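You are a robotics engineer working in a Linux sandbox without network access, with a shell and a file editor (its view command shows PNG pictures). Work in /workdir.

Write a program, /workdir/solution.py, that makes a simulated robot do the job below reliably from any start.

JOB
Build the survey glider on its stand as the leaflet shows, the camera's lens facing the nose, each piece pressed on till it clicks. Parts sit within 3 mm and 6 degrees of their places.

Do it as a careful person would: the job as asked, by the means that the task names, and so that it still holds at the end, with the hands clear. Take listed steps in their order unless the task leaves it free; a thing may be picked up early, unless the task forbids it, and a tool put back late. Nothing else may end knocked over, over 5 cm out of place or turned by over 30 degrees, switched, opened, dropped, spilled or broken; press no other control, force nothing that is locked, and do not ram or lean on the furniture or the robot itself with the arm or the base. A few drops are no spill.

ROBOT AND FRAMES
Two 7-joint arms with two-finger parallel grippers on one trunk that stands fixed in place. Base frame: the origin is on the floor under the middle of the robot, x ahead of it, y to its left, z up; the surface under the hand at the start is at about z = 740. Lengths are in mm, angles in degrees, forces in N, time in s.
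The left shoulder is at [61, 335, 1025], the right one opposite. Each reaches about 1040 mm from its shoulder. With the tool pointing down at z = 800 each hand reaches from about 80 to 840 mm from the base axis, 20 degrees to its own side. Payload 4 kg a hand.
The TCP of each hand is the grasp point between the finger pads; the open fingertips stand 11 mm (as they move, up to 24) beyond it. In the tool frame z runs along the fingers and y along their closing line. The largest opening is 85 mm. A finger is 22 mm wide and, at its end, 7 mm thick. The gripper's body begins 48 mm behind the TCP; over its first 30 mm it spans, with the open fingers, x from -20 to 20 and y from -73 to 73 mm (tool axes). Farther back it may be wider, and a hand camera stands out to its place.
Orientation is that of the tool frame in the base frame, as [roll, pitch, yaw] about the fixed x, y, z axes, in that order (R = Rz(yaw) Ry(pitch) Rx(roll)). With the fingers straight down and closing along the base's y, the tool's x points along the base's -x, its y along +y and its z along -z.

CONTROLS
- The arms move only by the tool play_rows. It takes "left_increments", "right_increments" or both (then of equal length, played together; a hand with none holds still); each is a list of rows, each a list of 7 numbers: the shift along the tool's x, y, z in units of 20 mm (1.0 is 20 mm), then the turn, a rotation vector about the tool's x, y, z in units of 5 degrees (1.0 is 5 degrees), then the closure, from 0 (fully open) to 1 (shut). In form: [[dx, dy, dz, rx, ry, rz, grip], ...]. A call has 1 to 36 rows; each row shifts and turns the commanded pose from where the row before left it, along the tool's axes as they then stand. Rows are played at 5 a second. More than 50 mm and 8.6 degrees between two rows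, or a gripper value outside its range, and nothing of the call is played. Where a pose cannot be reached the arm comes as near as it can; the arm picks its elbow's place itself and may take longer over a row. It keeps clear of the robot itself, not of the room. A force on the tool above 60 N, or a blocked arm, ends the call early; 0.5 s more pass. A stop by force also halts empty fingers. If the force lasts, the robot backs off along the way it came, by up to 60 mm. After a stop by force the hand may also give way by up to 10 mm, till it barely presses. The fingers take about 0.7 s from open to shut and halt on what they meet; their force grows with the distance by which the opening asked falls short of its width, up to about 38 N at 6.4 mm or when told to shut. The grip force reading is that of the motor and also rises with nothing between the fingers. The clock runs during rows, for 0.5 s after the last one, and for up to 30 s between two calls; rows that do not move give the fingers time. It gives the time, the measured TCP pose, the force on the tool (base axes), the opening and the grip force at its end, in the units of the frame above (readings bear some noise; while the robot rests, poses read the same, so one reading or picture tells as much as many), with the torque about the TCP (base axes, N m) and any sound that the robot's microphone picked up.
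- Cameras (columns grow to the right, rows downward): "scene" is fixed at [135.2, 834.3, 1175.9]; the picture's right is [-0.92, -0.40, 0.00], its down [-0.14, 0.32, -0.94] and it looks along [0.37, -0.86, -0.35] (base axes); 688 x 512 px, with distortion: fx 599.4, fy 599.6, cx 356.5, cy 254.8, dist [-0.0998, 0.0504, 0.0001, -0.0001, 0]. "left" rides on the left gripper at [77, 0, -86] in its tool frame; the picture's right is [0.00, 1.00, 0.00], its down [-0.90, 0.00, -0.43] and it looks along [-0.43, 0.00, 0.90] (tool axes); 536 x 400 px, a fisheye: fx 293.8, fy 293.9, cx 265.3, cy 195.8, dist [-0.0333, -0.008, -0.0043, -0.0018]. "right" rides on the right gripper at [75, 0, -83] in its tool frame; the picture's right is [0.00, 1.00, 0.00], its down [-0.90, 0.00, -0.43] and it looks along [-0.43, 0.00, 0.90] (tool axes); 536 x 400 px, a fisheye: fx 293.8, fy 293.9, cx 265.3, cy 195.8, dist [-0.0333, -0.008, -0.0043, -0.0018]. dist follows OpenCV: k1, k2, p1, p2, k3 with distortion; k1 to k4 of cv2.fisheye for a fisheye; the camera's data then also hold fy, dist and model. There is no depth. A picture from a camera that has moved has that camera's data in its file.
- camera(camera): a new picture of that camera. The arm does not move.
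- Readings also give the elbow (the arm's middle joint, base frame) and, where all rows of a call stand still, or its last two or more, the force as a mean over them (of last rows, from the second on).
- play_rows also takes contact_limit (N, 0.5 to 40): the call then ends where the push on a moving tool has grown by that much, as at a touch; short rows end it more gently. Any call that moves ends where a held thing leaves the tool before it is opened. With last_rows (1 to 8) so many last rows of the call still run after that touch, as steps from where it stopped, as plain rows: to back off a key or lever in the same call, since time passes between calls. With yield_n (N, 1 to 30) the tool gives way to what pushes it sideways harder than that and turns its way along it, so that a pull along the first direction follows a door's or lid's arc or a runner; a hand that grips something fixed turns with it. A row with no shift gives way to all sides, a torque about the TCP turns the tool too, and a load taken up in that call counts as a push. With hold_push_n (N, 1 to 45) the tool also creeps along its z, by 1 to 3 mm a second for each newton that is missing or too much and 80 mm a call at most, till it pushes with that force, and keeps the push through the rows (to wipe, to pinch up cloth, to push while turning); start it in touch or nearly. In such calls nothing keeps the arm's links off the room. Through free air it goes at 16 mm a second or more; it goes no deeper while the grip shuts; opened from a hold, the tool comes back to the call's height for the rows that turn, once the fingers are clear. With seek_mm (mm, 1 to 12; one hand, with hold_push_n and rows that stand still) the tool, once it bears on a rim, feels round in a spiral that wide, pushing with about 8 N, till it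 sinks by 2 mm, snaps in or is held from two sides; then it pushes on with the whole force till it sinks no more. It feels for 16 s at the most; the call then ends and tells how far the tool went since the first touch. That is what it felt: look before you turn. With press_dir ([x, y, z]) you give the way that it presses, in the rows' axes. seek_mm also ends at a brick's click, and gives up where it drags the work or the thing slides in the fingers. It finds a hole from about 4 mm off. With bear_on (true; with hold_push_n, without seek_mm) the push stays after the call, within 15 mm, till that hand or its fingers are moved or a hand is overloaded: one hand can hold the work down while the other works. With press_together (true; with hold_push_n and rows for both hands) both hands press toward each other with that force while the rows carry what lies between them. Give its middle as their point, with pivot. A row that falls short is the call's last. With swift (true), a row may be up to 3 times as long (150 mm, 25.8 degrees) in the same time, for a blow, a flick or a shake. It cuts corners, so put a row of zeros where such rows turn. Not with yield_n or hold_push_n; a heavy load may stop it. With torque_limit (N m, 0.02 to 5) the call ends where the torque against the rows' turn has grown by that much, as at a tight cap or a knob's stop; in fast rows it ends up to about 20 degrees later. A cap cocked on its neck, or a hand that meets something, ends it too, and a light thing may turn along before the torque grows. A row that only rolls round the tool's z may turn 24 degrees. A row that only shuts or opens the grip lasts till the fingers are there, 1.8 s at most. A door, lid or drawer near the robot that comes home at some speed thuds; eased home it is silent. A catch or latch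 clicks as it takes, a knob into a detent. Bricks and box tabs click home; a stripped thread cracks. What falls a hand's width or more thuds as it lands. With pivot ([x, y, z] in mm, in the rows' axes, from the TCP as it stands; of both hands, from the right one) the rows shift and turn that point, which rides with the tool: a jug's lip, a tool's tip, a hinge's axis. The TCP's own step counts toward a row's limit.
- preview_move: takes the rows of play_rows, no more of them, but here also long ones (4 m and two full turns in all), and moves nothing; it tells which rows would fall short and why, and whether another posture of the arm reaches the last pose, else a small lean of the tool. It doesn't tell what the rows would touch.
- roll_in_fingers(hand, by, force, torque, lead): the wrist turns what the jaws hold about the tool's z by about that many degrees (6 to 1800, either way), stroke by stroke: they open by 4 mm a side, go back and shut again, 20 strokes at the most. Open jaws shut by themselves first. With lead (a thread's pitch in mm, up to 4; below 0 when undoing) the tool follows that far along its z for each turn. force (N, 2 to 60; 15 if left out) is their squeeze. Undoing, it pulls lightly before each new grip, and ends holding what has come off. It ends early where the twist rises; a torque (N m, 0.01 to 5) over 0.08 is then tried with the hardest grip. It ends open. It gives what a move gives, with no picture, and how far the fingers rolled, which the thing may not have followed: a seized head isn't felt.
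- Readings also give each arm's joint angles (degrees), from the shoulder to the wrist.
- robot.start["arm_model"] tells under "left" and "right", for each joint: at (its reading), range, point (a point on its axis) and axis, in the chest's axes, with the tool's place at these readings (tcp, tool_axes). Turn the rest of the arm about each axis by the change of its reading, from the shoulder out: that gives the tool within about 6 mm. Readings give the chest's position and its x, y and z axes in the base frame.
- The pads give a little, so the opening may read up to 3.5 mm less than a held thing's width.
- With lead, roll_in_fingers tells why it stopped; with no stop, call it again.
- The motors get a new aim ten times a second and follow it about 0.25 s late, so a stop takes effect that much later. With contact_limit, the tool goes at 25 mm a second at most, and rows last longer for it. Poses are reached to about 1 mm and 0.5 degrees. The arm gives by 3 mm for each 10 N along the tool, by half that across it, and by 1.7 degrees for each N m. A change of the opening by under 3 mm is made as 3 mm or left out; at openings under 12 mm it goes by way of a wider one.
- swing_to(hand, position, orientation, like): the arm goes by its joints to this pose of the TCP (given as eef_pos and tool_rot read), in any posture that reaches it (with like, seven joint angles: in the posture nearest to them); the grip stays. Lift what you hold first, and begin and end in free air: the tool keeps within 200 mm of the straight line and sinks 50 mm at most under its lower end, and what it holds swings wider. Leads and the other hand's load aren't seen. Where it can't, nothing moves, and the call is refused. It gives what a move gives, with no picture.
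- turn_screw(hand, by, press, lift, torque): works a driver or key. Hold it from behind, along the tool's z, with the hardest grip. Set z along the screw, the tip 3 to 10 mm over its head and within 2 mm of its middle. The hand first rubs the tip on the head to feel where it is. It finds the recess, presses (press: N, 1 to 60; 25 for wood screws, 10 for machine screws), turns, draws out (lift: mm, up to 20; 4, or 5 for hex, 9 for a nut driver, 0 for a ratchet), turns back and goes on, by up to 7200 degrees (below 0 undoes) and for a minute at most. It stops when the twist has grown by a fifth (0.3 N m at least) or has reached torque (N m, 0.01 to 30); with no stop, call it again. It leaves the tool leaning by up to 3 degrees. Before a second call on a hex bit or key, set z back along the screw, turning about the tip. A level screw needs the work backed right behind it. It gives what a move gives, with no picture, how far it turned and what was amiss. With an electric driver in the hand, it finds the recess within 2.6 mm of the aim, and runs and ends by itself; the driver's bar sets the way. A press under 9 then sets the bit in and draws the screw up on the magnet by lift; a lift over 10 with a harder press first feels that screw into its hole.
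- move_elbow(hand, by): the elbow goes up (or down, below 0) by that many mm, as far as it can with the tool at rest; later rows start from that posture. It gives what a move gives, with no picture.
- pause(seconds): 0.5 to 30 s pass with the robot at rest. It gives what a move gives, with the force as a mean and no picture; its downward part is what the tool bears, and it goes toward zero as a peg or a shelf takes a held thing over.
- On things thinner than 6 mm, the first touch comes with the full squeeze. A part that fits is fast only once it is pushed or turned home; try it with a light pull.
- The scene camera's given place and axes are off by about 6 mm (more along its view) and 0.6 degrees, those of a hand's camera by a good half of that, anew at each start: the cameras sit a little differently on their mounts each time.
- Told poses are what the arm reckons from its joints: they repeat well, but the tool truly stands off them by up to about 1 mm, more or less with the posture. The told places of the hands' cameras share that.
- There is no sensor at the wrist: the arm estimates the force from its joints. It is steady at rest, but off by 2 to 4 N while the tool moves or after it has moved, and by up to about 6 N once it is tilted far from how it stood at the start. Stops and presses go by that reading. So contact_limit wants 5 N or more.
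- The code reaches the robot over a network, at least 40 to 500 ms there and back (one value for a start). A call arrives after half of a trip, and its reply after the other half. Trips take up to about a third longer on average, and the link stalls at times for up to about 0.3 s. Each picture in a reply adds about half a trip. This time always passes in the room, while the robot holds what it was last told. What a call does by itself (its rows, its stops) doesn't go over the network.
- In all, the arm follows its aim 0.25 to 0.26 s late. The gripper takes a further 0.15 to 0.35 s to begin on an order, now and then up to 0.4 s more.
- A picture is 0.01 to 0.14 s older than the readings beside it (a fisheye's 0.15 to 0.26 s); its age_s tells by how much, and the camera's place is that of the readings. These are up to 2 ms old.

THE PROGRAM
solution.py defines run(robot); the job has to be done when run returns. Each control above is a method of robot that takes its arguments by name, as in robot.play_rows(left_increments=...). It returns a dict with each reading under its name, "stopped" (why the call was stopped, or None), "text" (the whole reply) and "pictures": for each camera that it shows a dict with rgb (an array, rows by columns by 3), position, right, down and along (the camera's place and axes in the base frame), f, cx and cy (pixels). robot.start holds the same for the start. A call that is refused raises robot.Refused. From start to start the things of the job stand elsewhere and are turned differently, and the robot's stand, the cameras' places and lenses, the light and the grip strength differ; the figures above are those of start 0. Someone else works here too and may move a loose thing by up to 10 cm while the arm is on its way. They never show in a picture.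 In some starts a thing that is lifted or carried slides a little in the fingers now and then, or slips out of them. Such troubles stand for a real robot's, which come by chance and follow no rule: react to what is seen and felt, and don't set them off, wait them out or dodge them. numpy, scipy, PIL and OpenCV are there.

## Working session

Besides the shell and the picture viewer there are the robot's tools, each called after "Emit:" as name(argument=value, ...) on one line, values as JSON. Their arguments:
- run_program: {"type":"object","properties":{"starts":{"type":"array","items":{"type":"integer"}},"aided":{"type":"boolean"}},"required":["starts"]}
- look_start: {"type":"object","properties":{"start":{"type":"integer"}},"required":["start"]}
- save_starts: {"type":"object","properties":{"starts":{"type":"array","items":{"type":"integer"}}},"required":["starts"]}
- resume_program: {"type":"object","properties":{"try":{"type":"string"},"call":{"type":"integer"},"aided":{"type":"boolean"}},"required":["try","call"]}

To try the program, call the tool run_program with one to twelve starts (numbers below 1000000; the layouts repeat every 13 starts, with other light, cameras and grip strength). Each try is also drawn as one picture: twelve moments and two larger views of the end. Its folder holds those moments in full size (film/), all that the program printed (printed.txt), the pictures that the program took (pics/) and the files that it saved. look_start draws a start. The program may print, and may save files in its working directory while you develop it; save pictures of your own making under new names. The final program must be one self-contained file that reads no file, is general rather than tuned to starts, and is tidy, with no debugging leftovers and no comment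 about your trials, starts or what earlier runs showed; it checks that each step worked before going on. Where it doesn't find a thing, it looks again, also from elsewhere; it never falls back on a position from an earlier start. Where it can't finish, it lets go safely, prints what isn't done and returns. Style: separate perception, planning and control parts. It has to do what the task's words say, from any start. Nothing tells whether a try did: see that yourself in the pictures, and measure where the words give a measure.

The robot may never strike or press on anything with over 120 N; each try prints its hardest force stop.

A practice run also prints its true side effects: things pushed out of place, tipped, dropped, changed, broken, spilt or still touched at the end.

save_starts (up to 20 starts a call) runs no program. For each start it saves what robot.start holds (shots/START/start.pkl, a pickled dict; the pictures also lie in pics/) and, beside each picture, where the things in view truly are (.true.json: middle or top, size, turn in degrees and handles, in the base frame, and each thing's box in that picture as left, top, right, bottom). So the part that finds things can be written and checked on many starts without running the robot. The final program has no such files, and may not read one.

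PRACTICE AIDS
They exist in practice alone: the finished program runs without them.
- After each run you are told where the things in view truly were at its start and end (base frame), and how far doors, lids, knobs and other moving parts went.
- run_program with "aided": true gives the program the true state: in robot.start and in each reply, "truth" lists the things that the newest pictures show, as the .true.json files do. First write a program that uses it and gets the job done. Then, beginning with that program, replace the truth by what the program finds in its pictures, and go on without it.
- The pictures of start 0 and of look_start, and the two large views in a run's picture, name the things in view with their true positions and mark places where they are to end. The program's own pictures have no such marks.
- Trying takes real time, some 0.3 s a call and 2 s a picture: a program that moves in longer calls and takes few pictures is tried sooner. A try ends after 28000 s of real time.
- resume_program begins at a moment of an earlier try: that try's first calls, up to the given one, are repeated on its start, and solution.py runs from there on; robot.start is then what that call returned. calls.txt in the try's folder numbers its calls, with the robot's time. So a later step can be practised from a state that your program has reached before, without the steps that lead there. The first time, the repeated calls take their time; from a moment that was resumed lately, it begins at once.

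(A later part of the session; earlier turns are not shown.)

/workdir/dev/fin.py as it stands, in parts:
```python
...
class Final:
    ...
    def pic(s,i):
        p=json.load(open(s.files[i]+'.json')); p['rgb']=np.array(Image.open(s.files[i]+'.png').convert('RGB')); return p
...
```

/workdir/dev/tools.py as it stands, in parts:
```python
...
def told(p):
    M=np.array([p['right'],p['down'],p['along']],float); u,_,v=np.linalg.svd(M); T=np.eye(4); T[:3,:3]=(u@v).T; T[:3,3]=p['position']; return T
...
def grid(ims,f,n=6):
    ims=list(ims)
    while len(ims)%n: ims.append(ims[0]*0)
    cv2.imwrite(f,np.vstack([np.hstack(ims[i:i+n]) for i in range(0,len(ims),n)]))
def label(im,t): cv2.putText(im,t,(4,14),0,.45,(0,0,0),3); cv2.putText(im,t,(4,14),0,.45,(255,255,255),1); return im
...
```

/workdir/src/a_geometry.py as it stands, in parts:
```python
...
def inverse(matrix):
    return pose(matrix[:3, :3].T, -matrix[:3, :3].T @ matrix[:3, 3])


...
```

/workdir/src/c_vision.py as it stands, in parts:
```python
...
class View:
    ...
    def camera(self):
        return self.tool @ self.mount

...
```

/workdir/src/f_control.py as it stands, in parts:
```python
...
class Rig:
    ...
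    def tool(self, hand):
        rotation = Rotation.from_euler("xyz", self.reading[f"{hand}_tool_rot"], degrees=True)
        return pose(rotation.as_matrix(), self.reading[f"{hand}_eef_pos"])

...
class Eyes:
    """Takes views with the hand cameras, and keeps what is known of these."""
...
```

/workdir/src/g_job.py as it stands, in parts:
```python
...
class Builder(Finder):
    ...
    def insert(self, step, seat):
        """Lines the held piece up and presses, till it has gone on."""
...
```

View /workdir/runs/034_start60/film.png

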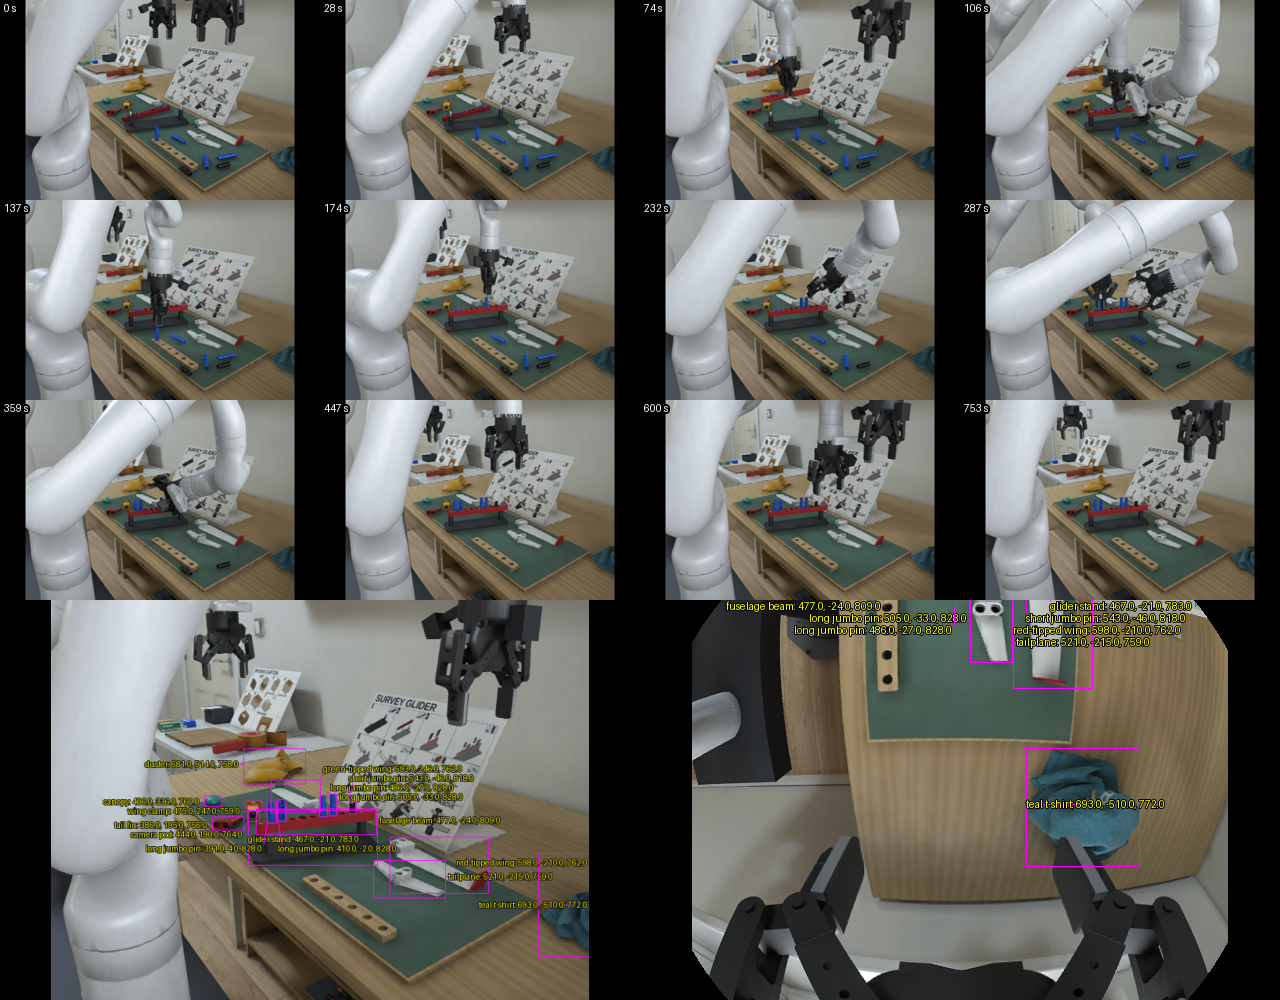

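```bash
cd /workdir && ls runs/034_start60 runs/034_start60/film; cat runs/034_start60/printed.txt; cat > /tmp/a.py <<'E'
import sys; sys.path.insert(0,'/workdir/dev')
from fin import *
F=Final('034_start60')
ims=[]
for i,(c,t) in enumerate(zip(F.calls,F.times)):
    if 250<=c<=276:
        p=F.pic(i); h=F.files[i].split('_')[-1]; tool=Eyes.camera(p)@inverse(F.told[h])
        print(c,t,h,tool[:3,3].round(),tool[:3,2].round(2),tool[:3,1].round(2))
        ims.append(label(p['rgb'].copy(),f'{c} {t}'))
grid(ims,'/workdir/v/a.png',3)
print(F.b.scene.board)
E
python3 /tmp/a.py
```

```text
runs/034_start60:
calls.txt
film
film.png
pics
printed.txt
solution.py

runs/034_start60/film:
00_0s.png
01_28s.png
02_74s.png
03_106s.png
04_137s.png
05_174s.png
06_232s.png
07_287s.png
08_359s.png
09_447s.png
10_600s.png
11_753s.png
beam on the stand: done
long pin in hole 3: done
long pin in hole 4: done
long pin in hole 8: done
long pin in hole 9: done
short pin in hole 1: done
short pin in hole 6: the piece has slipped out of the fingers
Stopping: the short pin is nowhere to be seen.
Not done: short pin in hole 6, green-tipped wing, red-tipped wing, wing clamp, tailplane, fin, canopy, camera pod.
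254 430.0 right [ 327. -376.  854.] [-0.02  0.35 -0.94] [-1.   -0.05  0.01]
257 432.4 right [ 361. -357.  807.] [-0.01  0.34 -0.94] [-1.   -0.03  0.  ]
265 446.8 right [ 459. -200. 1009.] [ 0. -0. -1.] [ 1.   -0.01  0.  ]
268 449.3 right [ 549. -320. 1009.] [-0.  0. -1.] [ 1. -0. -0.]
271 453.3 right [ 550.  -80. 1009.] [-0.  0. -1.] [ 1. -0. -0.]
274 457.1 right [ 459.   30. 1009.] [-0.  0. -1.] [ 1.   -0.01 -0.  ]
[[ 9.99999874e-01  5.02246244e-04  2.44967403e-05  4.99375374e+02]
 [-5.02242639e-04  9.99999863e-01 -1.46945905e-04 -9.48169615e+00]
 [-2.45705400e-05  1.46933583e-04  9.99999989e-01  7.48617459e+02]
 [ 0.00000000e+00  0.00000000e+00  0.00000000e+00  1.00000000e+00]]
```

```bash
cd /workdir && cat src/e_plan.py
```

```text
# ======================================================================================================
# Planning: the scene, and ways through it
# ======================================================================================================

@dataclass(eq=False)
class Piece:
    """A loose piece. It has no place while it is missing or in a hand."""
    kind: Kind
    place: np.ndarray = None


@dataclass
class Hold:
    """A piece in a hand; inside is its pose in the tool frame. A doubtful one is to be put down and looked at anew."""
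    hand: str
    piece: Piece
    inside: np.ndarray
    grip: Grip
    passed: bool = False
    doubtful: bool = False


class Scene:
    """What is known of the workplace.

    base is the beam's frame on the stand, and built lists (kind, seat) in that frame; setbacks lists the
    (hand, pose) at which something has failed during the present step.
    """

    def __init__(self, arms):
        self.arms = arms
        self.board = self.leaflet = self.base = self.hold = None
        self.built, self.to_do, self.setbacks = [(STAND, (0, 0, -POST_HEIGHT))], list(STEPS), []
        self.loose = [Piece(kind) for kind in KINDS if kind is not STAND for _ in range(kind.count)]

    def lying(self):
        return [piece for piece in self.loose if piece.place is not None]

    def missing(self):
        return [piece for piece in self.loose if piece.place is None and not (self.hold and self.hold.piece is piece)]

    def locate(self, piece, place):
        """Notes where a piece is. A pin, being round, is taken to be rolled so that its grips come out best."""
        place = shift(Z * max(0, -gap(piece.kind.shape, place, [(GROUND, self.board)]))) @ place
        upright = abs(place[2, 2]) > 0.9 and self.base is not None
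        rolled = frame(self.base[:3, 1] if upright else Z, place[:3, 2], place[:3, 3])
        piece.place = rolled if piece.kind in PINS else place

    def mark_done(self, step, piece, seat):
        self.to_do.remove(step)
        self.setbacks.clear()
        self.loose.remove(piece)
        self.built.append((step.kind, step.seat))
        if step.kind is BEAM:
            self.base = self.base @ seat

    def wariness(self, hand, tool):
        """The cost of going back to about where this hand has had setbacks."""
        differences = [apart(tool, at) for which, at in self.setbacks if which == hand]
        return sum(2.5 * ramp(distance, 200, 120) * ramp(twist, 35, 5) for distance, twist in differences)

    def after(self, steps):
        """The scene with the pieces of these steps on the glider."""
        later = copy.copy(self)
        later.built = self.built + [(step.kind, step.seat) for step in steps]
        return later

    def surroundings(self, but=()):
        """The (shape, pose) of all that stands on the table, apart from the glider."""
        return [(RACK, self.board), (LEAFLET, self.leaflet),
                *[(piece.kind.shape, piece.place) for piece in self.lying() if piece not in but]]

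    def glider(self):
        return [] if self.base is None else [(kind.shape, self.base @ shift(seat)) for kind, seat in self.built]

    def things(self, but=()):
        return self.surroundings(but) + self.glider()

    def obstacles(self, but=()):
        return [(GROUND, self.board), *self.things(but)]

    def hand(self, hand, tool=None, opening=None):
        """The (shape, pose) of a hand and of what it holds; as it stands now, unless told otherwise."""
        tool = self.arms.tool(hand) if tool is None else tool
        parts = [(gripper(self.arms.opening(hand) if opening is None else opening), tool)]
        if self.hold and self.hold.hand == hand:
            parts.append((self.hold.piece.kind.shape, tool @ self.hold.inside))
        return parts


def arms_touch(tools):
    """Whether the two arms come too near each other with the hands at these poses."""
    lines = []
    for hand, tool in tools.items():
        arm = posture(hand, tool)
        joints = SHOULDER * [1, SIDE[hand], 1], arm.elbow, arm.wrist, apply(tool, -190 * Z)
        lines.append(np.vstack([np.linspace(a, b, 7) for a, b in zip(joints, joints[1:])]))
    return np.linalg.norm(lines[0][:, None] - lines[1], axis=2).min() < 140


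def strain_at(hand, *tools):
    """The greatest strain of an arm at some poses; over 1 also if it would be too near the other arm at its home."""
    strain = max(posture(hand, tool).strain for tool in tools)
    across = [tool for tool in tools if strain < 1 and SIDE[hand] * tool[1, 3] < 0]
    return strain + any(arms_touch({hand: tool, other(hand): home(other(hand))}) for tool in across)


def routes(scene, hand, goal, opening):
    """A few clear ways to a pose, each as a list of legs (pose, roll): the best roomy ones, then a narrow one."""
    yield from itertools.islice(clear_ways(scene, hand, goal, opening, 12), 3)
    yield from itertools.islice(clear_ways(scene, hand, goal, opening, 3), 1)


def clear_ways(scene, hand, goal, opening, clearance):
    """Ways to a pose that keep a clearance, or less near their ends if it is tight there; the shortest first.

    A held piece is carried low and over the board, so that it stays on the table if it should fall.
    """
    start, idle = scene.arms.tool(hand), scene.arms.tool(other(hand))
    obstacles = scene.obstacles() + scene.hand(other(hand))
    carrying = bool(scene.hold) and scene.hold.hand == hand

    def room(tool):
        return min(gap(shape, place, obstacles) for shape, place in scene.hand(hand, tool, opening))

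    ends = [(tool, min(room(tool), clearance) - 1) for tool in (start, goal)]
    crowded = arms_touch({hand: start, other(hand): idle})

    def passable(tool):
        margin = min(clearance, *[least + clearance * apart(tool, end)[0] / 100 for end, least in ends])
        near_start = np.linalg.norm(tool[:3, 3] - start[:3, 3]) < 120
        return room(tool) > margin and (crowded and near_start or not arms_touch({hand: tool, other(hand): idle}))

    def length(a, b, roll):
        twist = np.hypot(roll, angle(a[:3, 2], b[:3, 2]))
        height = max(0, (a[2, 3] + b[2, 3]) / 2 - 880)
        astray = max(0, beyond_board(b[:3, 3], scene.board, -50) - beyond_board(a[:3, 3], scene.board, -50))
        return max(np.linalg.norm(a[:3, 3] - b[:3, 3]), 3 * twist) + 80 + carrying * (2 * height + 15 * astray)

    stops = [goal, start, home(hand)]
    for end in (start, goal):
        inward = unit((SHOULDER * [1, SIDE[hand], 0] - end[:3, 3]) * [1, 1, 0])
        stops += [shift(Z * 45) @ end, shift(Z * 100) @ end, end @ shift(-Z * 80), shift(170 * Z + 110 * inward) @ end,
                  *[shift(70 * aside) @ end for aside in (X, -X, Y, -Y)], frame(end[:3, 1], -Z, end[:3, 3] + 50 * Z)]
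    ahead = [0] + [length(stop, goal, swing_and_roll(stop, goal)[1]) for stop in stops[1:]]
    queue = [(0.0, 0, 0.0, 1, 1, scene.arms.joints(hand), [])] * bool(passable(goal))
    reached, order = set(), itertools.count(1)
    while queue:
        _, _, cost, last, here, joints, legs = heapq.heappop(queue)
        if here in reached:
            continue
        if legs:
            poses = between(stops[last], stops[here], 20, 6, legs[-1][1])[1:]
            joints = settled(hand, follow(hand, joints, poses), stops[here])
            if joints is None or not all(map(passable, poses[::-1])):
                continue
        if here == 0:
            yield legs
            continue
        reached.add(here)
        for there in set(range(len(stops))) - reached:
            short = swing_and_roll(stops[here], stops[there])[1]
            for roll in [short] + [short - np.copysign(360, short)] * (abs(short) > 40):
                total, way = cost + length(stops[here], stops[there], roll), legs + [(stops[there], roll)]
                heapq.heappush(queue, (total + ahead[there], next(order), total, here, there, joints, way))


def viewpoints(scene, hand, mount, target, other_eye):
    """Poses from which a hand's camera sees a point from the side, across the other camera's sight; best first."""
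    obstacles, busy = scene.obstacles() + scene.hand(other(hand)), scene.arms.tool(other(hand))
    level, queue = np.array([1.0, 1, 0]), []
    for bearing, slope, distance in itertools.product(range(0, 360, 30), (22, 38), (180, 250)):
        sight = turn(Z * bearing) @ turn(Y * (90 + slope))
        eye = target - distance * sight[:3, 2]
        in_line = abs(unit(sight[:3, 2] * level) @ unit((target - other_eye) * level))
        reaching_over = ramp(SIDE[hand] * (eye - target)[1], 120, -60)
        cost = 0.6 * in_line + reaching_over + distance / 250 + slope / 80
        for roll, nod in itertools.product((0, 180, 70, -70, 125, -125), (8, 22, 36)):
            rotation = (sight @ turn(Z * roll) @ turn(Y * nod))[:3, :3]
            tool = pose(rotation, eye - rotation @ mount[:3, 3])
            arm = posture(hand, tool)
            if arm.strain < 0.8 and abs(arm.wrist[1]) < 560 and arm.wrist[2] > 960:
                effort = 1.5 * arm.strain + abs(nod - 15) / 100 + apart(tool, scene.arms.tool(hand))[1] / 400
                queue.append((cost + effort + scene.wariness(hand, tool), tool))
    marks = target + np.array(list(itertools.product((-8, 8), (-8, 8), (-12, 10))))
    for _, tool in sorted(queue, key=lambda entry: entry[0]):
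        shape, eye = gripper(FULL_OPENING), apply(tool, mount[:3, 3])
        if (apply(tool, shape.corners)[:, 2].min() > BOARD_TOP + 70 and gap(shape, tool, obstacles, 25) > 20
                and not arms_touch({hand: tool, other(hand): busy})
                and hidden(eye, marks, [(fingers(FULL_OPENING), tool), *obstacles]).mean() < 0.3):
            yield tool


def search_rounds(board, first):
    """Two lists of (hand, pose) from which to look over the board, the second lower; those near a point come first."""
    for height, spots in ((260, ((50, 310), (-40, 190), (50, 70), (-40, -40))),
                          (190, ((-70, 330), (70, 210), (-70, 90), (70, -30), (-30, -190)))):
        points = [(hand, apply(board, (x, y * SIDE[hand], height))) for hand in SIDE for x, y in spots]
        stations = [(hand, pose(home(hand)[:3, :3], (min(x, 620), y, z))) for hand, (x, y, z) in points]
        yield sorted(stations, key=lambda station: np.linalg.norm(apply(station[1], (-60, 0, height)) - first))


def close_stations(spot):
    """Some (hand, pose) from which to look down at a spot from near by, from several sides."""
    hand = "left" if spot[1] > 0 else "right"
    tools = [pose(home(hand)[:3, :3], (spot[0] + x, spot[1] + y * SIDE[hand], BOARD_TOP + 140))
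             for x, y in ((-45, 105), (45, 105), (45, 15), (-45, 15))]
    return [(hand, tool) for tool in tools if strain_at(hand, tool) < 0.92]


def hidden(eye, points, things):
    """Which points something hides from the eye, not counting what lies just around them."""
    return first_hit(eye, unit(points - eye), things) < np.linalg.norm(points - eye, axis=1) - 28


# ======================================================================================================
# Planning: picking, passing, seating and putting down
# ======================================================================================================

PASSING_COST, PUTTING_DOWN_COST, NUDGING_COST = 2.0, 8.0, 14.0
OVERHANGING = (GREEN_WING, RED_WING, TAILPLANE)


@dataclass
class Seating:
    """seat is the piece's pose in the beam's frame."""
    cost: float
    seat: np.ndarray


@dataclass
class Meeting:
    """place is where the piece is held out; grasp is how the other hand takes it."""
    cost: float
    place: np.ndarray
    grasp: Grasp


@dataclass
class Spot:
    """place is where the piece is laid."""
    cost: float
    place: np.ndarray


@dataclass
class Pick:
    """The hand goes to the tool pose along its fingers, with these at this opening."""
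    cost: float
    hand: str
    piece: Piece
    grasp: Grasp
    tool: np.ndarray
    opening: float


def backed_off(tool, opening, things):
    """The nearest pose back along the fingers at which they are clear of all things, as if they were shut too."""
    poses = [tool @ shift(-Z * back) for back in range(30, 101, 10)]
    return next((at for at in poses if all(gap(gripper(o), at, things) > 11 for o in (0, opening))), poses[-1])


def lookout(scene, hand, pick):
    """A pose above a grasp and a little aside, for a first close look."""
    poses = [pick.tool @ shift((0, aside, -back)) for back in (80, 115, 55) for aside in (35, -35, 0)]
    for at in poses:
        if strain_at(hand, at) < 0.85 and gap(gripper(FULL_OPENING), at, scene.obstacles()) > 12:
            return at
    return backed_off(pick.tool, FULL_OPENING, scene.things())


def on_line(tool, goal):
    """Whether a hand has only to go along its fingers to get to a pose."""
    return np.linalg.norm(apply(inverse(goal), tool[:3, 3])[:2]) < 3 and apart(tool, goal)[1] < 4


def gripped(grasp, before):
    """A piece's pose in the tool frame once the pads have squared and centred it, from the pose before."""
    planned = inverse(grasp.tool)
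    tips = apply(grasp.tool, Z * fingertip(grasp.grip.width))
    return shift((apply(before, tips) - apply(planned, tips)) * [1, 0, 1]) @ planned


def nearest_grasp(hold):
    """The grasp that a hold was meant to be."""
    return min((grasp for grasp in hold.piece.kind.grasps if grasp.grip is hold.grip),
               key=lambda grasp: sum(apart(grasp.tool, inverse(hold.inside))))


def cheapest(options):
    return min((option for option in options if option), key=lambda option: option.cost, default=None)


class StepPlanner:
    """Plans for one line of the leaflet, in the scene as it is known now."""

    def __init__(self, scene, step):
        self.scene, self.step, self.kind = scene, step, step.kind
        self.seatings, self.sequels = {}, {}

    def seating(self, hand, inside, width):
        """How a hand that holds the piece like this can press it on, or None."""
        obstacles, found = self.scene.obstacles(), []
        for twin in STAND.twins if self.kind is BEAM else self.kind.twins:
            seat = shift(self.step.seat) @ twin
            tool = self.scene.base @ seat @ inverse(inside)
            lean = angle(tool[:3, 2], -Z)
            strain = strain_at(hand, tool, shift(Z * (self.step.stroke + 25)) @ tool) if lean < 35 else np.inf
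            if strain < 0.92:
                rooms = [min(gap(gripper(o), shift(Z * height) @ tool, obstacles, 4) for o in (width, width + 10))
                         for height in (0, 7)]
                if rooms[1] > 0.5:
                    cost = 2 * strain ** 2 + lean / 60 + 1.5 * ramp(rooms[0], 2, -1) + self.scene.wariness(hand, tool)
                    cost += 0.6 * crowding(self.scene, self.scene.base @ seat) if self.kind is BEAM else 0
                    found.append(Seating(cost, seat))
        return cheapest(found)

    def seating_with(self, hand, grasp):
        if (hand, grasp.family) not in self.seatings:
            self.seatings[hand, grasp.family] = self.seating(hand, inverse(grasp.tool), grasp.grip.width)
        return self.seatings[hand, grasp.family]

    def meeting(self, giver, inside, width, near):
        """How a hand that holds the piece like this can pass it to the other one for seating, or None."""
        giving, best = inverse(inside), None
        grips = [(gripper(width), giving), (gripper(width + 12), giving)]
        options = [(grasp.cost + seating.cost, grasp) for grasp in self.kind.grasps
                   if grasp.grip.use == PRESSING and angle(grasp.tool[:3, 2], giving[:3, 2]) > 65
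                   and (seating := self.seating_with(other(giver), grasp))]
        for cost, grasp in sorted(options, key=lambda option: option[0]):
            if best and cost > best.cost - 0.8:
                break
            room = gap(gripper(grasp.grip.width), grasp.tool, grips, 6)
            if room > 2 and (room := gap(gripper(grasp.grip.width + 14), grasp.tool, grips, room)) > 2:
                cost += (6 - room) / 4
                tools, limit = {giver: giving, other(giver): grasp.tool}, best.cost - cost if best else np.inf
                if spot := self.meeting_place(tools, near, limit):
                    best = Meeting(cost + spot[0], spot[1], grasp)
        return best

    def meeting_place(self, tools, near, limit):
        """The (cost, pose) of the piece, low over the board, at which both hands can hold it like this.

        None if there is none that costs less than the limit.
        """
        left, right = tools["left"][:3, 2], tools["right"][:3, 2]
        vee = inverse(frame(right - left, 0.01 * tools["left"][:3, 0] - left - right, self.kind.shape.centre))
        points = apply(self.scene.board, box((-50, 20), (-240, -170, 170, 240), (100, 150, 210)))
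        tilts = box((0, 25, -25, 50, -50), (0, 20, 45), (0, 15, -15))
        options = [(np.linalg.norm((point - near)[:2]) / 600 + (point[2] - BOARD_TOP - 100) / 100
                    + np.abs(tilt).sum() / 200, point, *tilt) for point in points for tilt in tilts]
        obstacles, best = self.scene.obstacles(), None
        for cost, point, swing, pitch, roll in sorted(options, key=lambda option: option[0]):
            if cost > limit - 0.15:
                break
            place = shift(point) @ turn(Z * swing) @ turn(-Y * pitch) @ turn(X * roll) @ vee
            held, strain = {hand: place @ tool for hand, tool in tools.items()}, 0.0
            for hand, back in itertools.product(SIDE, (0, 70)):
                strain = strain if strain > 0.8 else max(strain, posture(hand, held[hand] @ shift(-Z * back)).strain)
            cost += 2 * strain ** 2 + sum(self.scene.wariness(hand, tool) for hand, tool in held.items())
            if strain > 0.8 or cost > limit or arms_touch(held):
                continue
            shapes = [(self.kind.shape, place), *[(gripper(50), tool) for tool in held.values()]]
            if all(gap(shape, at, obstacles, 25) > 20 and apply(at, shape.corners)[:, 2].min() > BOARD_TOP + 45
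                   for shape, at in shapes):
                best, limit = (cost, place), cost
        return best

    def sequel(self, hand, grasp, near):
        """What it costs to get the piece seated once this hand holds it like this."""
        if (hand, grasp.family) not in self.sequels:
            grip, cost = grasp.grip, PUTTING_DOWN_COST
            if grip.use == PRESSING and (seating := self.seating_with(hand, grasp)):
                cost = seating.cost
            elif grip.use != SHIFTING and (meeting := self.meeting(hand, inverse(grasp.tool), grip.width, near)):
                cost = PASSING_COST + meeting.cost
            self.sequels[hand, grasp.family] = cost
        return self.sequels[hand, grasp.family]

    def pick(self, pieces, hands=tuple(SIDE), limit=np.inf):
        return plan_pick(self.scene, pieces, hands, limit, self.sequel)


def approach(scene, hand, piece, grasp):
    """How a hand can take a lying piece with this grasp, or None.

    At a cost, the fingers may grip higher up to stay above what lies beside it, or nudge other loose pieces.
    """
    width, planned, itself = grasp.grip.width, piece.place @ grasp.tool, [(piece.kind.shape, piece.place)]
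    strain = strain_at(hand, planned, planned @ shift(-Z * 60))
    sunk = max(0.0, -gap(gripper(width), planned, [(GROUND, scene.board)]))
    if sunk > 4 or strain > 0.92:
        return None
    fixed, found = [(BOARD_EDGE, scene.board), *scene.things(but=scene.loose)], []
    for rise in (0, 3, 7.5, 10):
        tool = shift(Z * (sunk + rise)) @ planned
        if rise and (any(pick.cost < NUDGING_COST for pick in found)
                     or gap(gripper(width - 1), tool @ shift(-3 * Z), itself) > 0):
            break
        for spare in (16, 9):
            opening = min(width + spare, FULL_OPENING)
            way = [(gripper(opening), tool @ shift(-Z * back)) for back in (0, 20, 45)] + [(gripper(width), tool)]
            if all(gap(shape, at, fixed, 2) > 1 for shape, at in way) and gap(*way[0], itself, 2) > 1:
                room = min(gap(shape, at, scene.things(but=[piece]), 7) for shape, at in way)
                cost = grasp.cost + 2 * strain ** 2 + sunk / 4 + rise / 2 + (spare < 16) / 2
                cost += scene.wariness(hand, tool) + (7 - room) / 4 + NUDGING_COST * (room < 1.5)
                found += [Pick(cost, hand, piece, grasp, tool, opening)] * (room > -6)
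    return cheapest(found)


def way_out(scene, hand):
    """Where to take a piece that has just been gripped so that it comes clear in a straight line; up if it can."""
    tool, things = scene.arms.tool(hand), scene.things()
    back = unit(-tool[:3, 2] * [1, 1, 0])
    ways = [30 * Z, 45 * Z, 60 * Z, *[height * Z + far * back for far in (45, 80) for height in (25, 8)]]
    for way in ways:
        rooms = np.array([[gap(shape, place, things, 5) for shape, place in scene.hand(hand, shift(share * way) @ tool)]
                          for share in np.linspace(0, 1, 7)])
        if (rooms > np.minimum(rooms[0], 2) - 1.5).all() and (rooms[-1] > 4).all():
            return shift(way) @ tool
    return shift(ways[0]) @ tool


def plan_pick(scene, pieces, hands=tuple(SIDE), limit=np.inf, sequel=None):
    """The best way to take one of these pieces, or None; sequel gives the cost of what has to follow a grasp."""
    options, best = [], None
    for piece, grasp in [(piece, grasp) for piece in pieces for grasp in piece.kind.grasps]:
        tool = piece.place @ grasp.tool
        lean = angle(tool[:3, 2], -Z)
        for hand in hands if lean < 50 else ():
            effort = lean / 40 + 4 * (lean > 36) + max(0, -SIDE[hand] * tool[1, 3]) / 300
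            effort += apart(tool, scene.arms.tool(hand))[1] / 400
            least = effort + grasp.cost + 2 * posture(hand, tool).strain ** 2
            least += (PUTTING_DOWN_COST, PASSING_COST, 0)[grasp.grip.use] if sequel else 0
            options.append((least, effort, hand, piece, grasp))
    for least, effort, hand, piece, grasp in sorted(options, key=lambda option: option[0]):
        if least > (best.cost - 0.3 if best else limit):
            break
        if (pick := approach(scene, hand, piece, grasp)) and not (best and pick.cost + effort > best.cost):
            pick.cost += effort + (sequel(hand, grasp, piece.place[:3, 3]) if sequel else 0)
            best = cheapest([best, pick])
    return best if best and best.cost < limit else None


def planner_for(scene, kind):
    return StepPlanner(scene, next(step for step in scene.to_do if step.kind is kind))


@functools.lru_cache(None)
def shadow(step):
    """The room from a seated piece down to the board, in the beam's frame."""
    corners = step.kind.shape.corners + step.seat
    low, high = corners.min(0), corners.max(0)
    return Shape([Solid(None, box((low[0], high[0]), (low[1], high[1]), (-POST_HEIGHT, high[2])), 6)])


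def crowding(scene, base):
    """How much the pieces that are needed after the wings would lie in their shadow, with the beam at this pose."""
    shadows = [(shadow(step), base) for step in STEPS if step.kind in (GREEN_WING, RED_WING)]
    return sum(ramp(gap(piece.kind.shape, piece.place, shadows, 60), 60, 10) for piece in scene.lying()
               if piece.kind not in (BEAM, *PINS, GREEN_WING))


def overshadowed(scene, step, pieces):
    """One of these pieces that would be hard to take once this step is done, or None."""
    later = scene.after([step])
    for piece in pieces if step.kind in OVERHANGING else ():
        room = gap(piece.kind.shape, piece.place, [(shadow(step), scene.base)], 80)
        if room < 80 and (now := planner_for(scene, piece.kind).pick([piece])):
            if room < 15 or not planner_for(later, piece.kind).pick([piece], limit=now.cost + 1.0):
                return piece
    return None


def blocking(scene, wanted, pieces):
    """One of these pieces that can be taken, and that keeps the fingers from one of the wanted ones, or None."""
    for target, piece in itertools.product(wanted, pieces):
        if piece is not target and gap(piece.kind.shape, piece.place, [(target.kind.shape, target.place)], 60) < 60:
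            without = copy.copy(scene)
            without.loose = [other_piece for other_piece in scene.loose if other_piece is not piece]
            if plan_pick(without, [target], limit=NUDGING_COST) and plan_pick(scene, [piece], limit=NUDGING_COST):
                return piece
    return None


def plan_put_down(scene, spacing, clearance):
    """A free spot on the board for the held piece, if possible one from which it can be used in its turn; or None.

    The spots that are tried lie that many millimetres and degrees apart.
    """
    hold, kind, here = scene.hold, scene.hold.piece.kind, scene.arms.tool(scene.hold.hand)
    step = planner_for(scene, kind).step
    planner = StepPlanner(scene.after(scene.to_do[:scene.to_do.index(step)]), step)
    shadows = [(shadow(earlier), scene.base) for earlier in STEPS[:STEPS.index(step)] if earlier.kind in OVERHANGING]
    rest = kind.resting(kind.way_up(-inverse(hold.inside)[:3, 2]))
    places = [scene.board @ shift((x, y, 0)) @ turn(Z * yaw) @ rest for x in range(-120, 121, spacing)
              for y in range(-345, 346, spacing) for yaw in range(0, 360, spacing)]
    things, found = scene.things(), []
    for place in sorted(places, key=lambda place: np.dot(apart(place @ inverse(hold.inside), here), (1, 0.5))):
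        tool = place @ inverse(hold.inside)
        if (over_board(apply(place, kind.shape.corners), scene.board, -clearance).all()
                and (room := gap(kind.shape, place, things, 22)) > clearance and strain_at(hold.hand, tool) < 0.7
                and gap(gripper(hold.grip.width + 16), tool, things) > 0.67 * clearance):
            shade = 20 - gap(kind.shape, place, shadows, 20)
            pick = shade < 15 and planner.pick([Piece(kind, place)])
            cost = (pick.cost if pick else 2 * NUDGING_COST) + (22 - room + shade) / 5
            found.append(Spot(cost + 2 * scene.wariness(hold.hand, tool), place))
            if found[-1].cost < PASSING_COST + 2.5 or len(found) > 150:
                break
    return cheapest(found)
```

View /workdir/v/a.png

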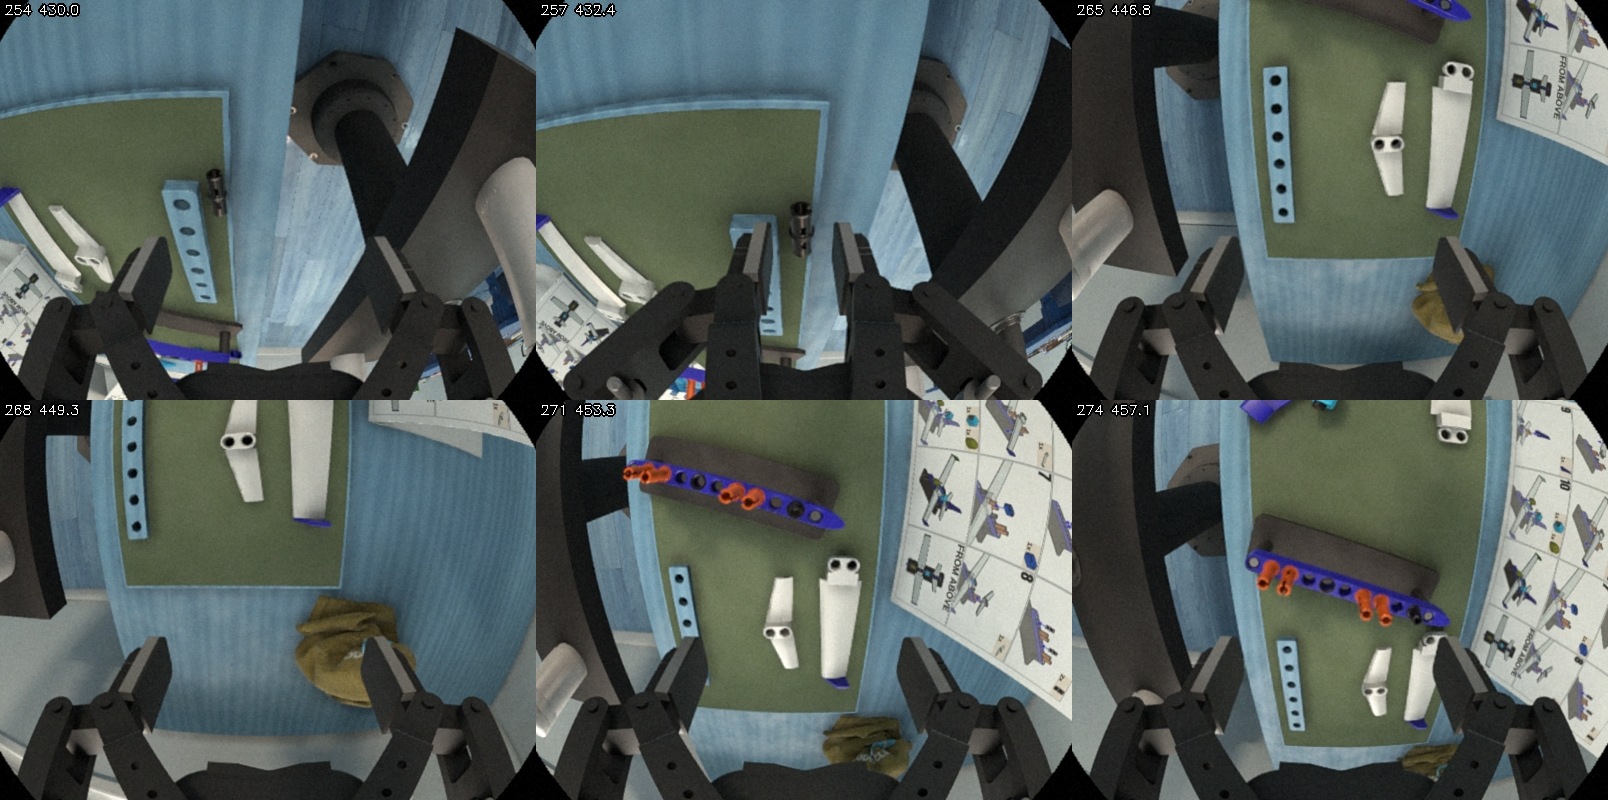

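```bash
cd /workdir && sed -n 250,266p runs/034_start60/calls.txt; cat src/f_control.py; grep -n "slipped" runs/0{19,20,21,24,29,30,34}*/printed.txt | cut -c1-120
```

```text
250 423.6 s play_rows
251 426.6 s swing_to
252 426.8 s preview_move
253 429.7 s play_rows
254 430.0 s camera
255 430.6 s preview_move
256 432.1 s play_rows
257 432.4 s camera
258 434.9 s play_rows
259 436.7 s play_rows
260 438.2 s play_rows
261 438.4 s preview_move
262 444.2 s play_rows
263 444.5 s preview_move
264 446.6 s play_rows
265 446.8 s camera
266 447.2 s preview_move

# ======================================================================================================
# Control: the arms and the cameras
# ======================================================================================================

PRESS_FORCE = 35.0


class Mishap(Exception):
    """Something did not go as planned; the step can be tried again."""


class Slip(Mishap):
    """The held piece has left the fingers."""


class Refusal(Mishap):
    """The robot has refused a call."""


class Rig:
    """Moves the two arms and keeps their latest readings."""

    def __init__(self, robot):
        self.robot, self.reading, self.sounds = robot, robot.start, []
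        self.aim = {hand: self.tool(hand) for hand in SIDE}
        self.closure = dict.fromkeys(SIDE, 0.0)

    def tool(self, hand):
        rotation = Rotation.from_euler("xyz", self.reading[f"{hand}_tool_rot"], degrees=True)
        return pose(rotation.as_matrix(), self.reading[f"{hand}_eef_pos"])

    def opening(self, hand):
        return float(self.reading[f"{hand}_grip_width"])

    def joints(self, hand):
        return np.array(self.reading[f"{hand}_joint angles"])

    def call(self, control, moving, **arguments):
        """Uses one of the robot's controls on a hand, and tells whether it ran to its end.

        Keeps the readings, and the sounds of pieces snapping on or popping off.
        """
        try:
            self.reading = getattr(self.robot, control)(**arguments)
        except self.robot.Refused as refusal:
            raise Refusal(f"the robot refuses: {refusal}") from refusal
        self.sounds += re.findall("snap|pop", " ".join(re.findall("heard:.*", self.reading["text"])))
        if not self.reading["stopped"] and "out of reach" not in self.reading["text"]:
            return True
        self.aim[moving] = self.tool(moving)
        if "left the tool" in (self.reading["stopped"] or ""):
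            raise Slip("the piece has slipped out of the fingers")
        return False

    def rows(self, hand, poses):
        steps = [inverse(a) @ b for a, b in zip(poses, poses[1:])]
        return [[*map(float, step[:3, 3] / 20), *map(float, turn_between(np.eye(4), step) / 5), self.closure[hand]]
                for step in steps]

    def still(self, hand, count):
        return [[0.0] * 6 + [self.closure[hand]] for _ in range(count)]

    def play(self, hand, rows, **options):
        """Plays rows, and tells whether all of them ran."""
        return all(self.call("play_rows", hand, **{f"{hand}_increments": rows[first:first + 36]}, **options)
                   for first in range(0, len(rows), 36))

    def can_go(self, hand, legs):
        """Asks the robot whether the hand can follow some legs (pose, roll)."""
        for step in (40, 80, 160, 320):
            poses = [self.aim[hand]]
            for goal, roll in legs:
                poses += between(poses[-1], goal, step, step / 5, roll)[1:]
            if len(poses) <= 37:
                break
        try:
            return "fall short" not in self.robot.preview_move(**{f"{hand}_increments": self.rows(hand, poses)})["text"]
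        except self.robot.Refused:
            return False

    def move(self, hand, goal, step=40.0, roll=0.0, **options):
        """Goes straight to a pose, rolling by about that much, and tells whether it got there."""
        for roll_near in (roll, 0.0):
            poses = between(self.aim[hand], goal, step, min(8.0, step / 3), roll_near)
            ran = self.play(hand, self.rows(hand, poses) + self.still(hand, 2), **options)
            tool = self.tool(hand)
            distance, twist = apart(tool, goal)
            arrived = distance < 4 and twist < 3
            self.aim[hand] = between(goal, tool, distance / 1.9 + 1e-6, 90)[1] if ran and arrived else tool
            if arrived or not ran or distance > 15:
                break
        return arrived

    def swing(self, hand, goal):
        """Goes by the joints to a pose in free air, in the easiest posture, and tells whether it got there."""
        orientation = Rotation.from_matrix(goal[:3, :3]).as_euler("xyz", degrees=True)
        with contextlib.suppress(Refusal):
            self.call("swing_to", hand, hand=hand, position=goal[:3, 3].tolist(), orientation=orientation.tolist(),
                      like=posture(hand, goal).joints.tolist())
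        self.aim[hand] = self.tool(hand)
        return apart(self.tool(hand), goal)[0] < 10

    def lift_elbow(self, hand):
        """Brings an elbow that has sagged to the side back up, away from the room."""
        sag = posture(hand, self.tool(hand)).elbow[2] - self.reading[f"{hand}_elbow"][2]
        if sag > ELBOW_SAG:
            with contextlib.suppress(Refusal):
                self.call("move_elbow", hand, hand=hand, by=float(sag))

    def order_opening(self, hand, opening):
        """Has the fingers go to an opening during the next rows; 0 grips with the whole force."""
        self.closure[hand] = float(np.clip(1 - opening / FULL_OPENING, 0, 1))

    def set_opening(self, hand, opening):
        """Waits for the fingers to get to an opening; a second time if a stop by force has halted them."""
        self.order_opening(hand, opening)
        if not self.play(hand, self.still(hand, 3)):
            self.play(hand, self.still(hand, 5))

    def feel_in(self, hand, seek):
        """Goes down, feels round that far for the hole and presses."""
        down = (-Z @ self.tool(hand)[:3, :3]).tolist()
        self.play(hand, self.still(hand, 5), hold_push_n=PRESS_FORCE, seek_mm=seek, press_dir=down)
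        self.play(hand, self.still(hand, 1))
        self.aim[hand] = self.tool(hand)

    def push_down(self, hand, depth):
        """Goes down by about that much, till the push is firm."""
        way = between(self.aim[hand], shift(-Z * (depth + 32)) @ self.aim[hand], max(2, (depth + 32) / 35), 5)
        if self.play(hand, self.rows(hand, way), contact_limit=40):
            self.aim[hand] = way[-1]
            self.move(hand, self.tool(hand), 10)


class Eyes:
    """Takes views with the hand cameras, and keeps what is known of these."""

    def __init__(self, rig):
        self.rig = rig
        self.told = {hand: inverse(rig.tool(hand)) @ self.camera(rig.reading["pictures"][hand]) for hand in SIDE}
        self.mount, self.green = dict(self.told), dict.fromkeys(SIDE, BOARD_GREEN)

    @staticmethod
    def camera(picture):
        return frame(picture["down"], picture["along"], picture["position"])

    def view(self, hand, picture=None):
        rig = self.rig
        picture = picture or rig.robot.camera(camera=hand)["pictures"][hand]
        green = board_colour(picture["rgb"])
        self.green[hand] = self.green[hand] if green is None else green
        hands = [((fingers if which == hand else gripper)(rig.opening(which)), rig.tool(which)) for which in SIDE]
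        return View(picture, self.camera(picture) @ inverse(self.told[hand]), self.mount[hand], self.green[hand], hands)

    def calibrate(self, views):
        """Finds the true mounts from each hand's views, taken with open fingers. Gives the board's pose, or None."""
        for hand in SIDE:
            calibrate_on_pads(views[hand])
        board = find_board(views["left"] + views["right"])
        if board is not None:
            board = calibrate_on_board(board, list(views.values()))
            self.mount = {hand: views[hand][0].mount for hand in SIDE}
        return board
runs/019_start10/printed.txt:10:green-tipped wing: the piece has slipped out of the fingers
runs/019_start9/printed.txt:6:short pin in hole 1: the piece has slipped out of the fingers
runs/020_start28/printed.txt:4:long pin in hole 8: the piece has slipped out of the fingers
runs/020_start28/printed.txt:6:long pin in hole 9: the piece has slipped out of the fingers
runs/020_start33/printed.txt:14:fin: the piece has slipped out of the fingers
runs/021_start23/printed.txt:3:long pin in hole 4: the piece has slipped out of the fingers
runs/021_start23/printed.txt:10:red-tipped wing: the piece has slipped out of the fingers
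runs/021_start27/printed.txt:3:long pin in hole 4: the piece has slipped out of the fingers
runs/021_start41/printed.txt:1:beam on the stand: the piece has slipped out of the fingers
runs/029_start48/printed.txt:3:long pin in hole 3: the piece has slipped out of the fingers
runs/029_start52/printed.txt:7:short pin in hole 6: the piece has slipped out of the fingers
runs/030_start56/printed.txt:5:long pin in hole 9: the piece has slipped out of the fingers
runs/030_start56/printed.txt:8:short pin in hole 1: the piece has slipped out of the fingers
runs/030_start58/printed.txt:10:green-tipped wing: the piece has slipped out of the fingers
runs/034_start59/printed.txt:6:short pin in hole 1: the piece has slipped out of the fingers
runs/034_start60/printed.txt:7:short pin in hole 6: the piece has slipped out of the fingers
runs/034_start65/printed.txt:8:green-tipped wing: the piece has slipped out of the fingers
```

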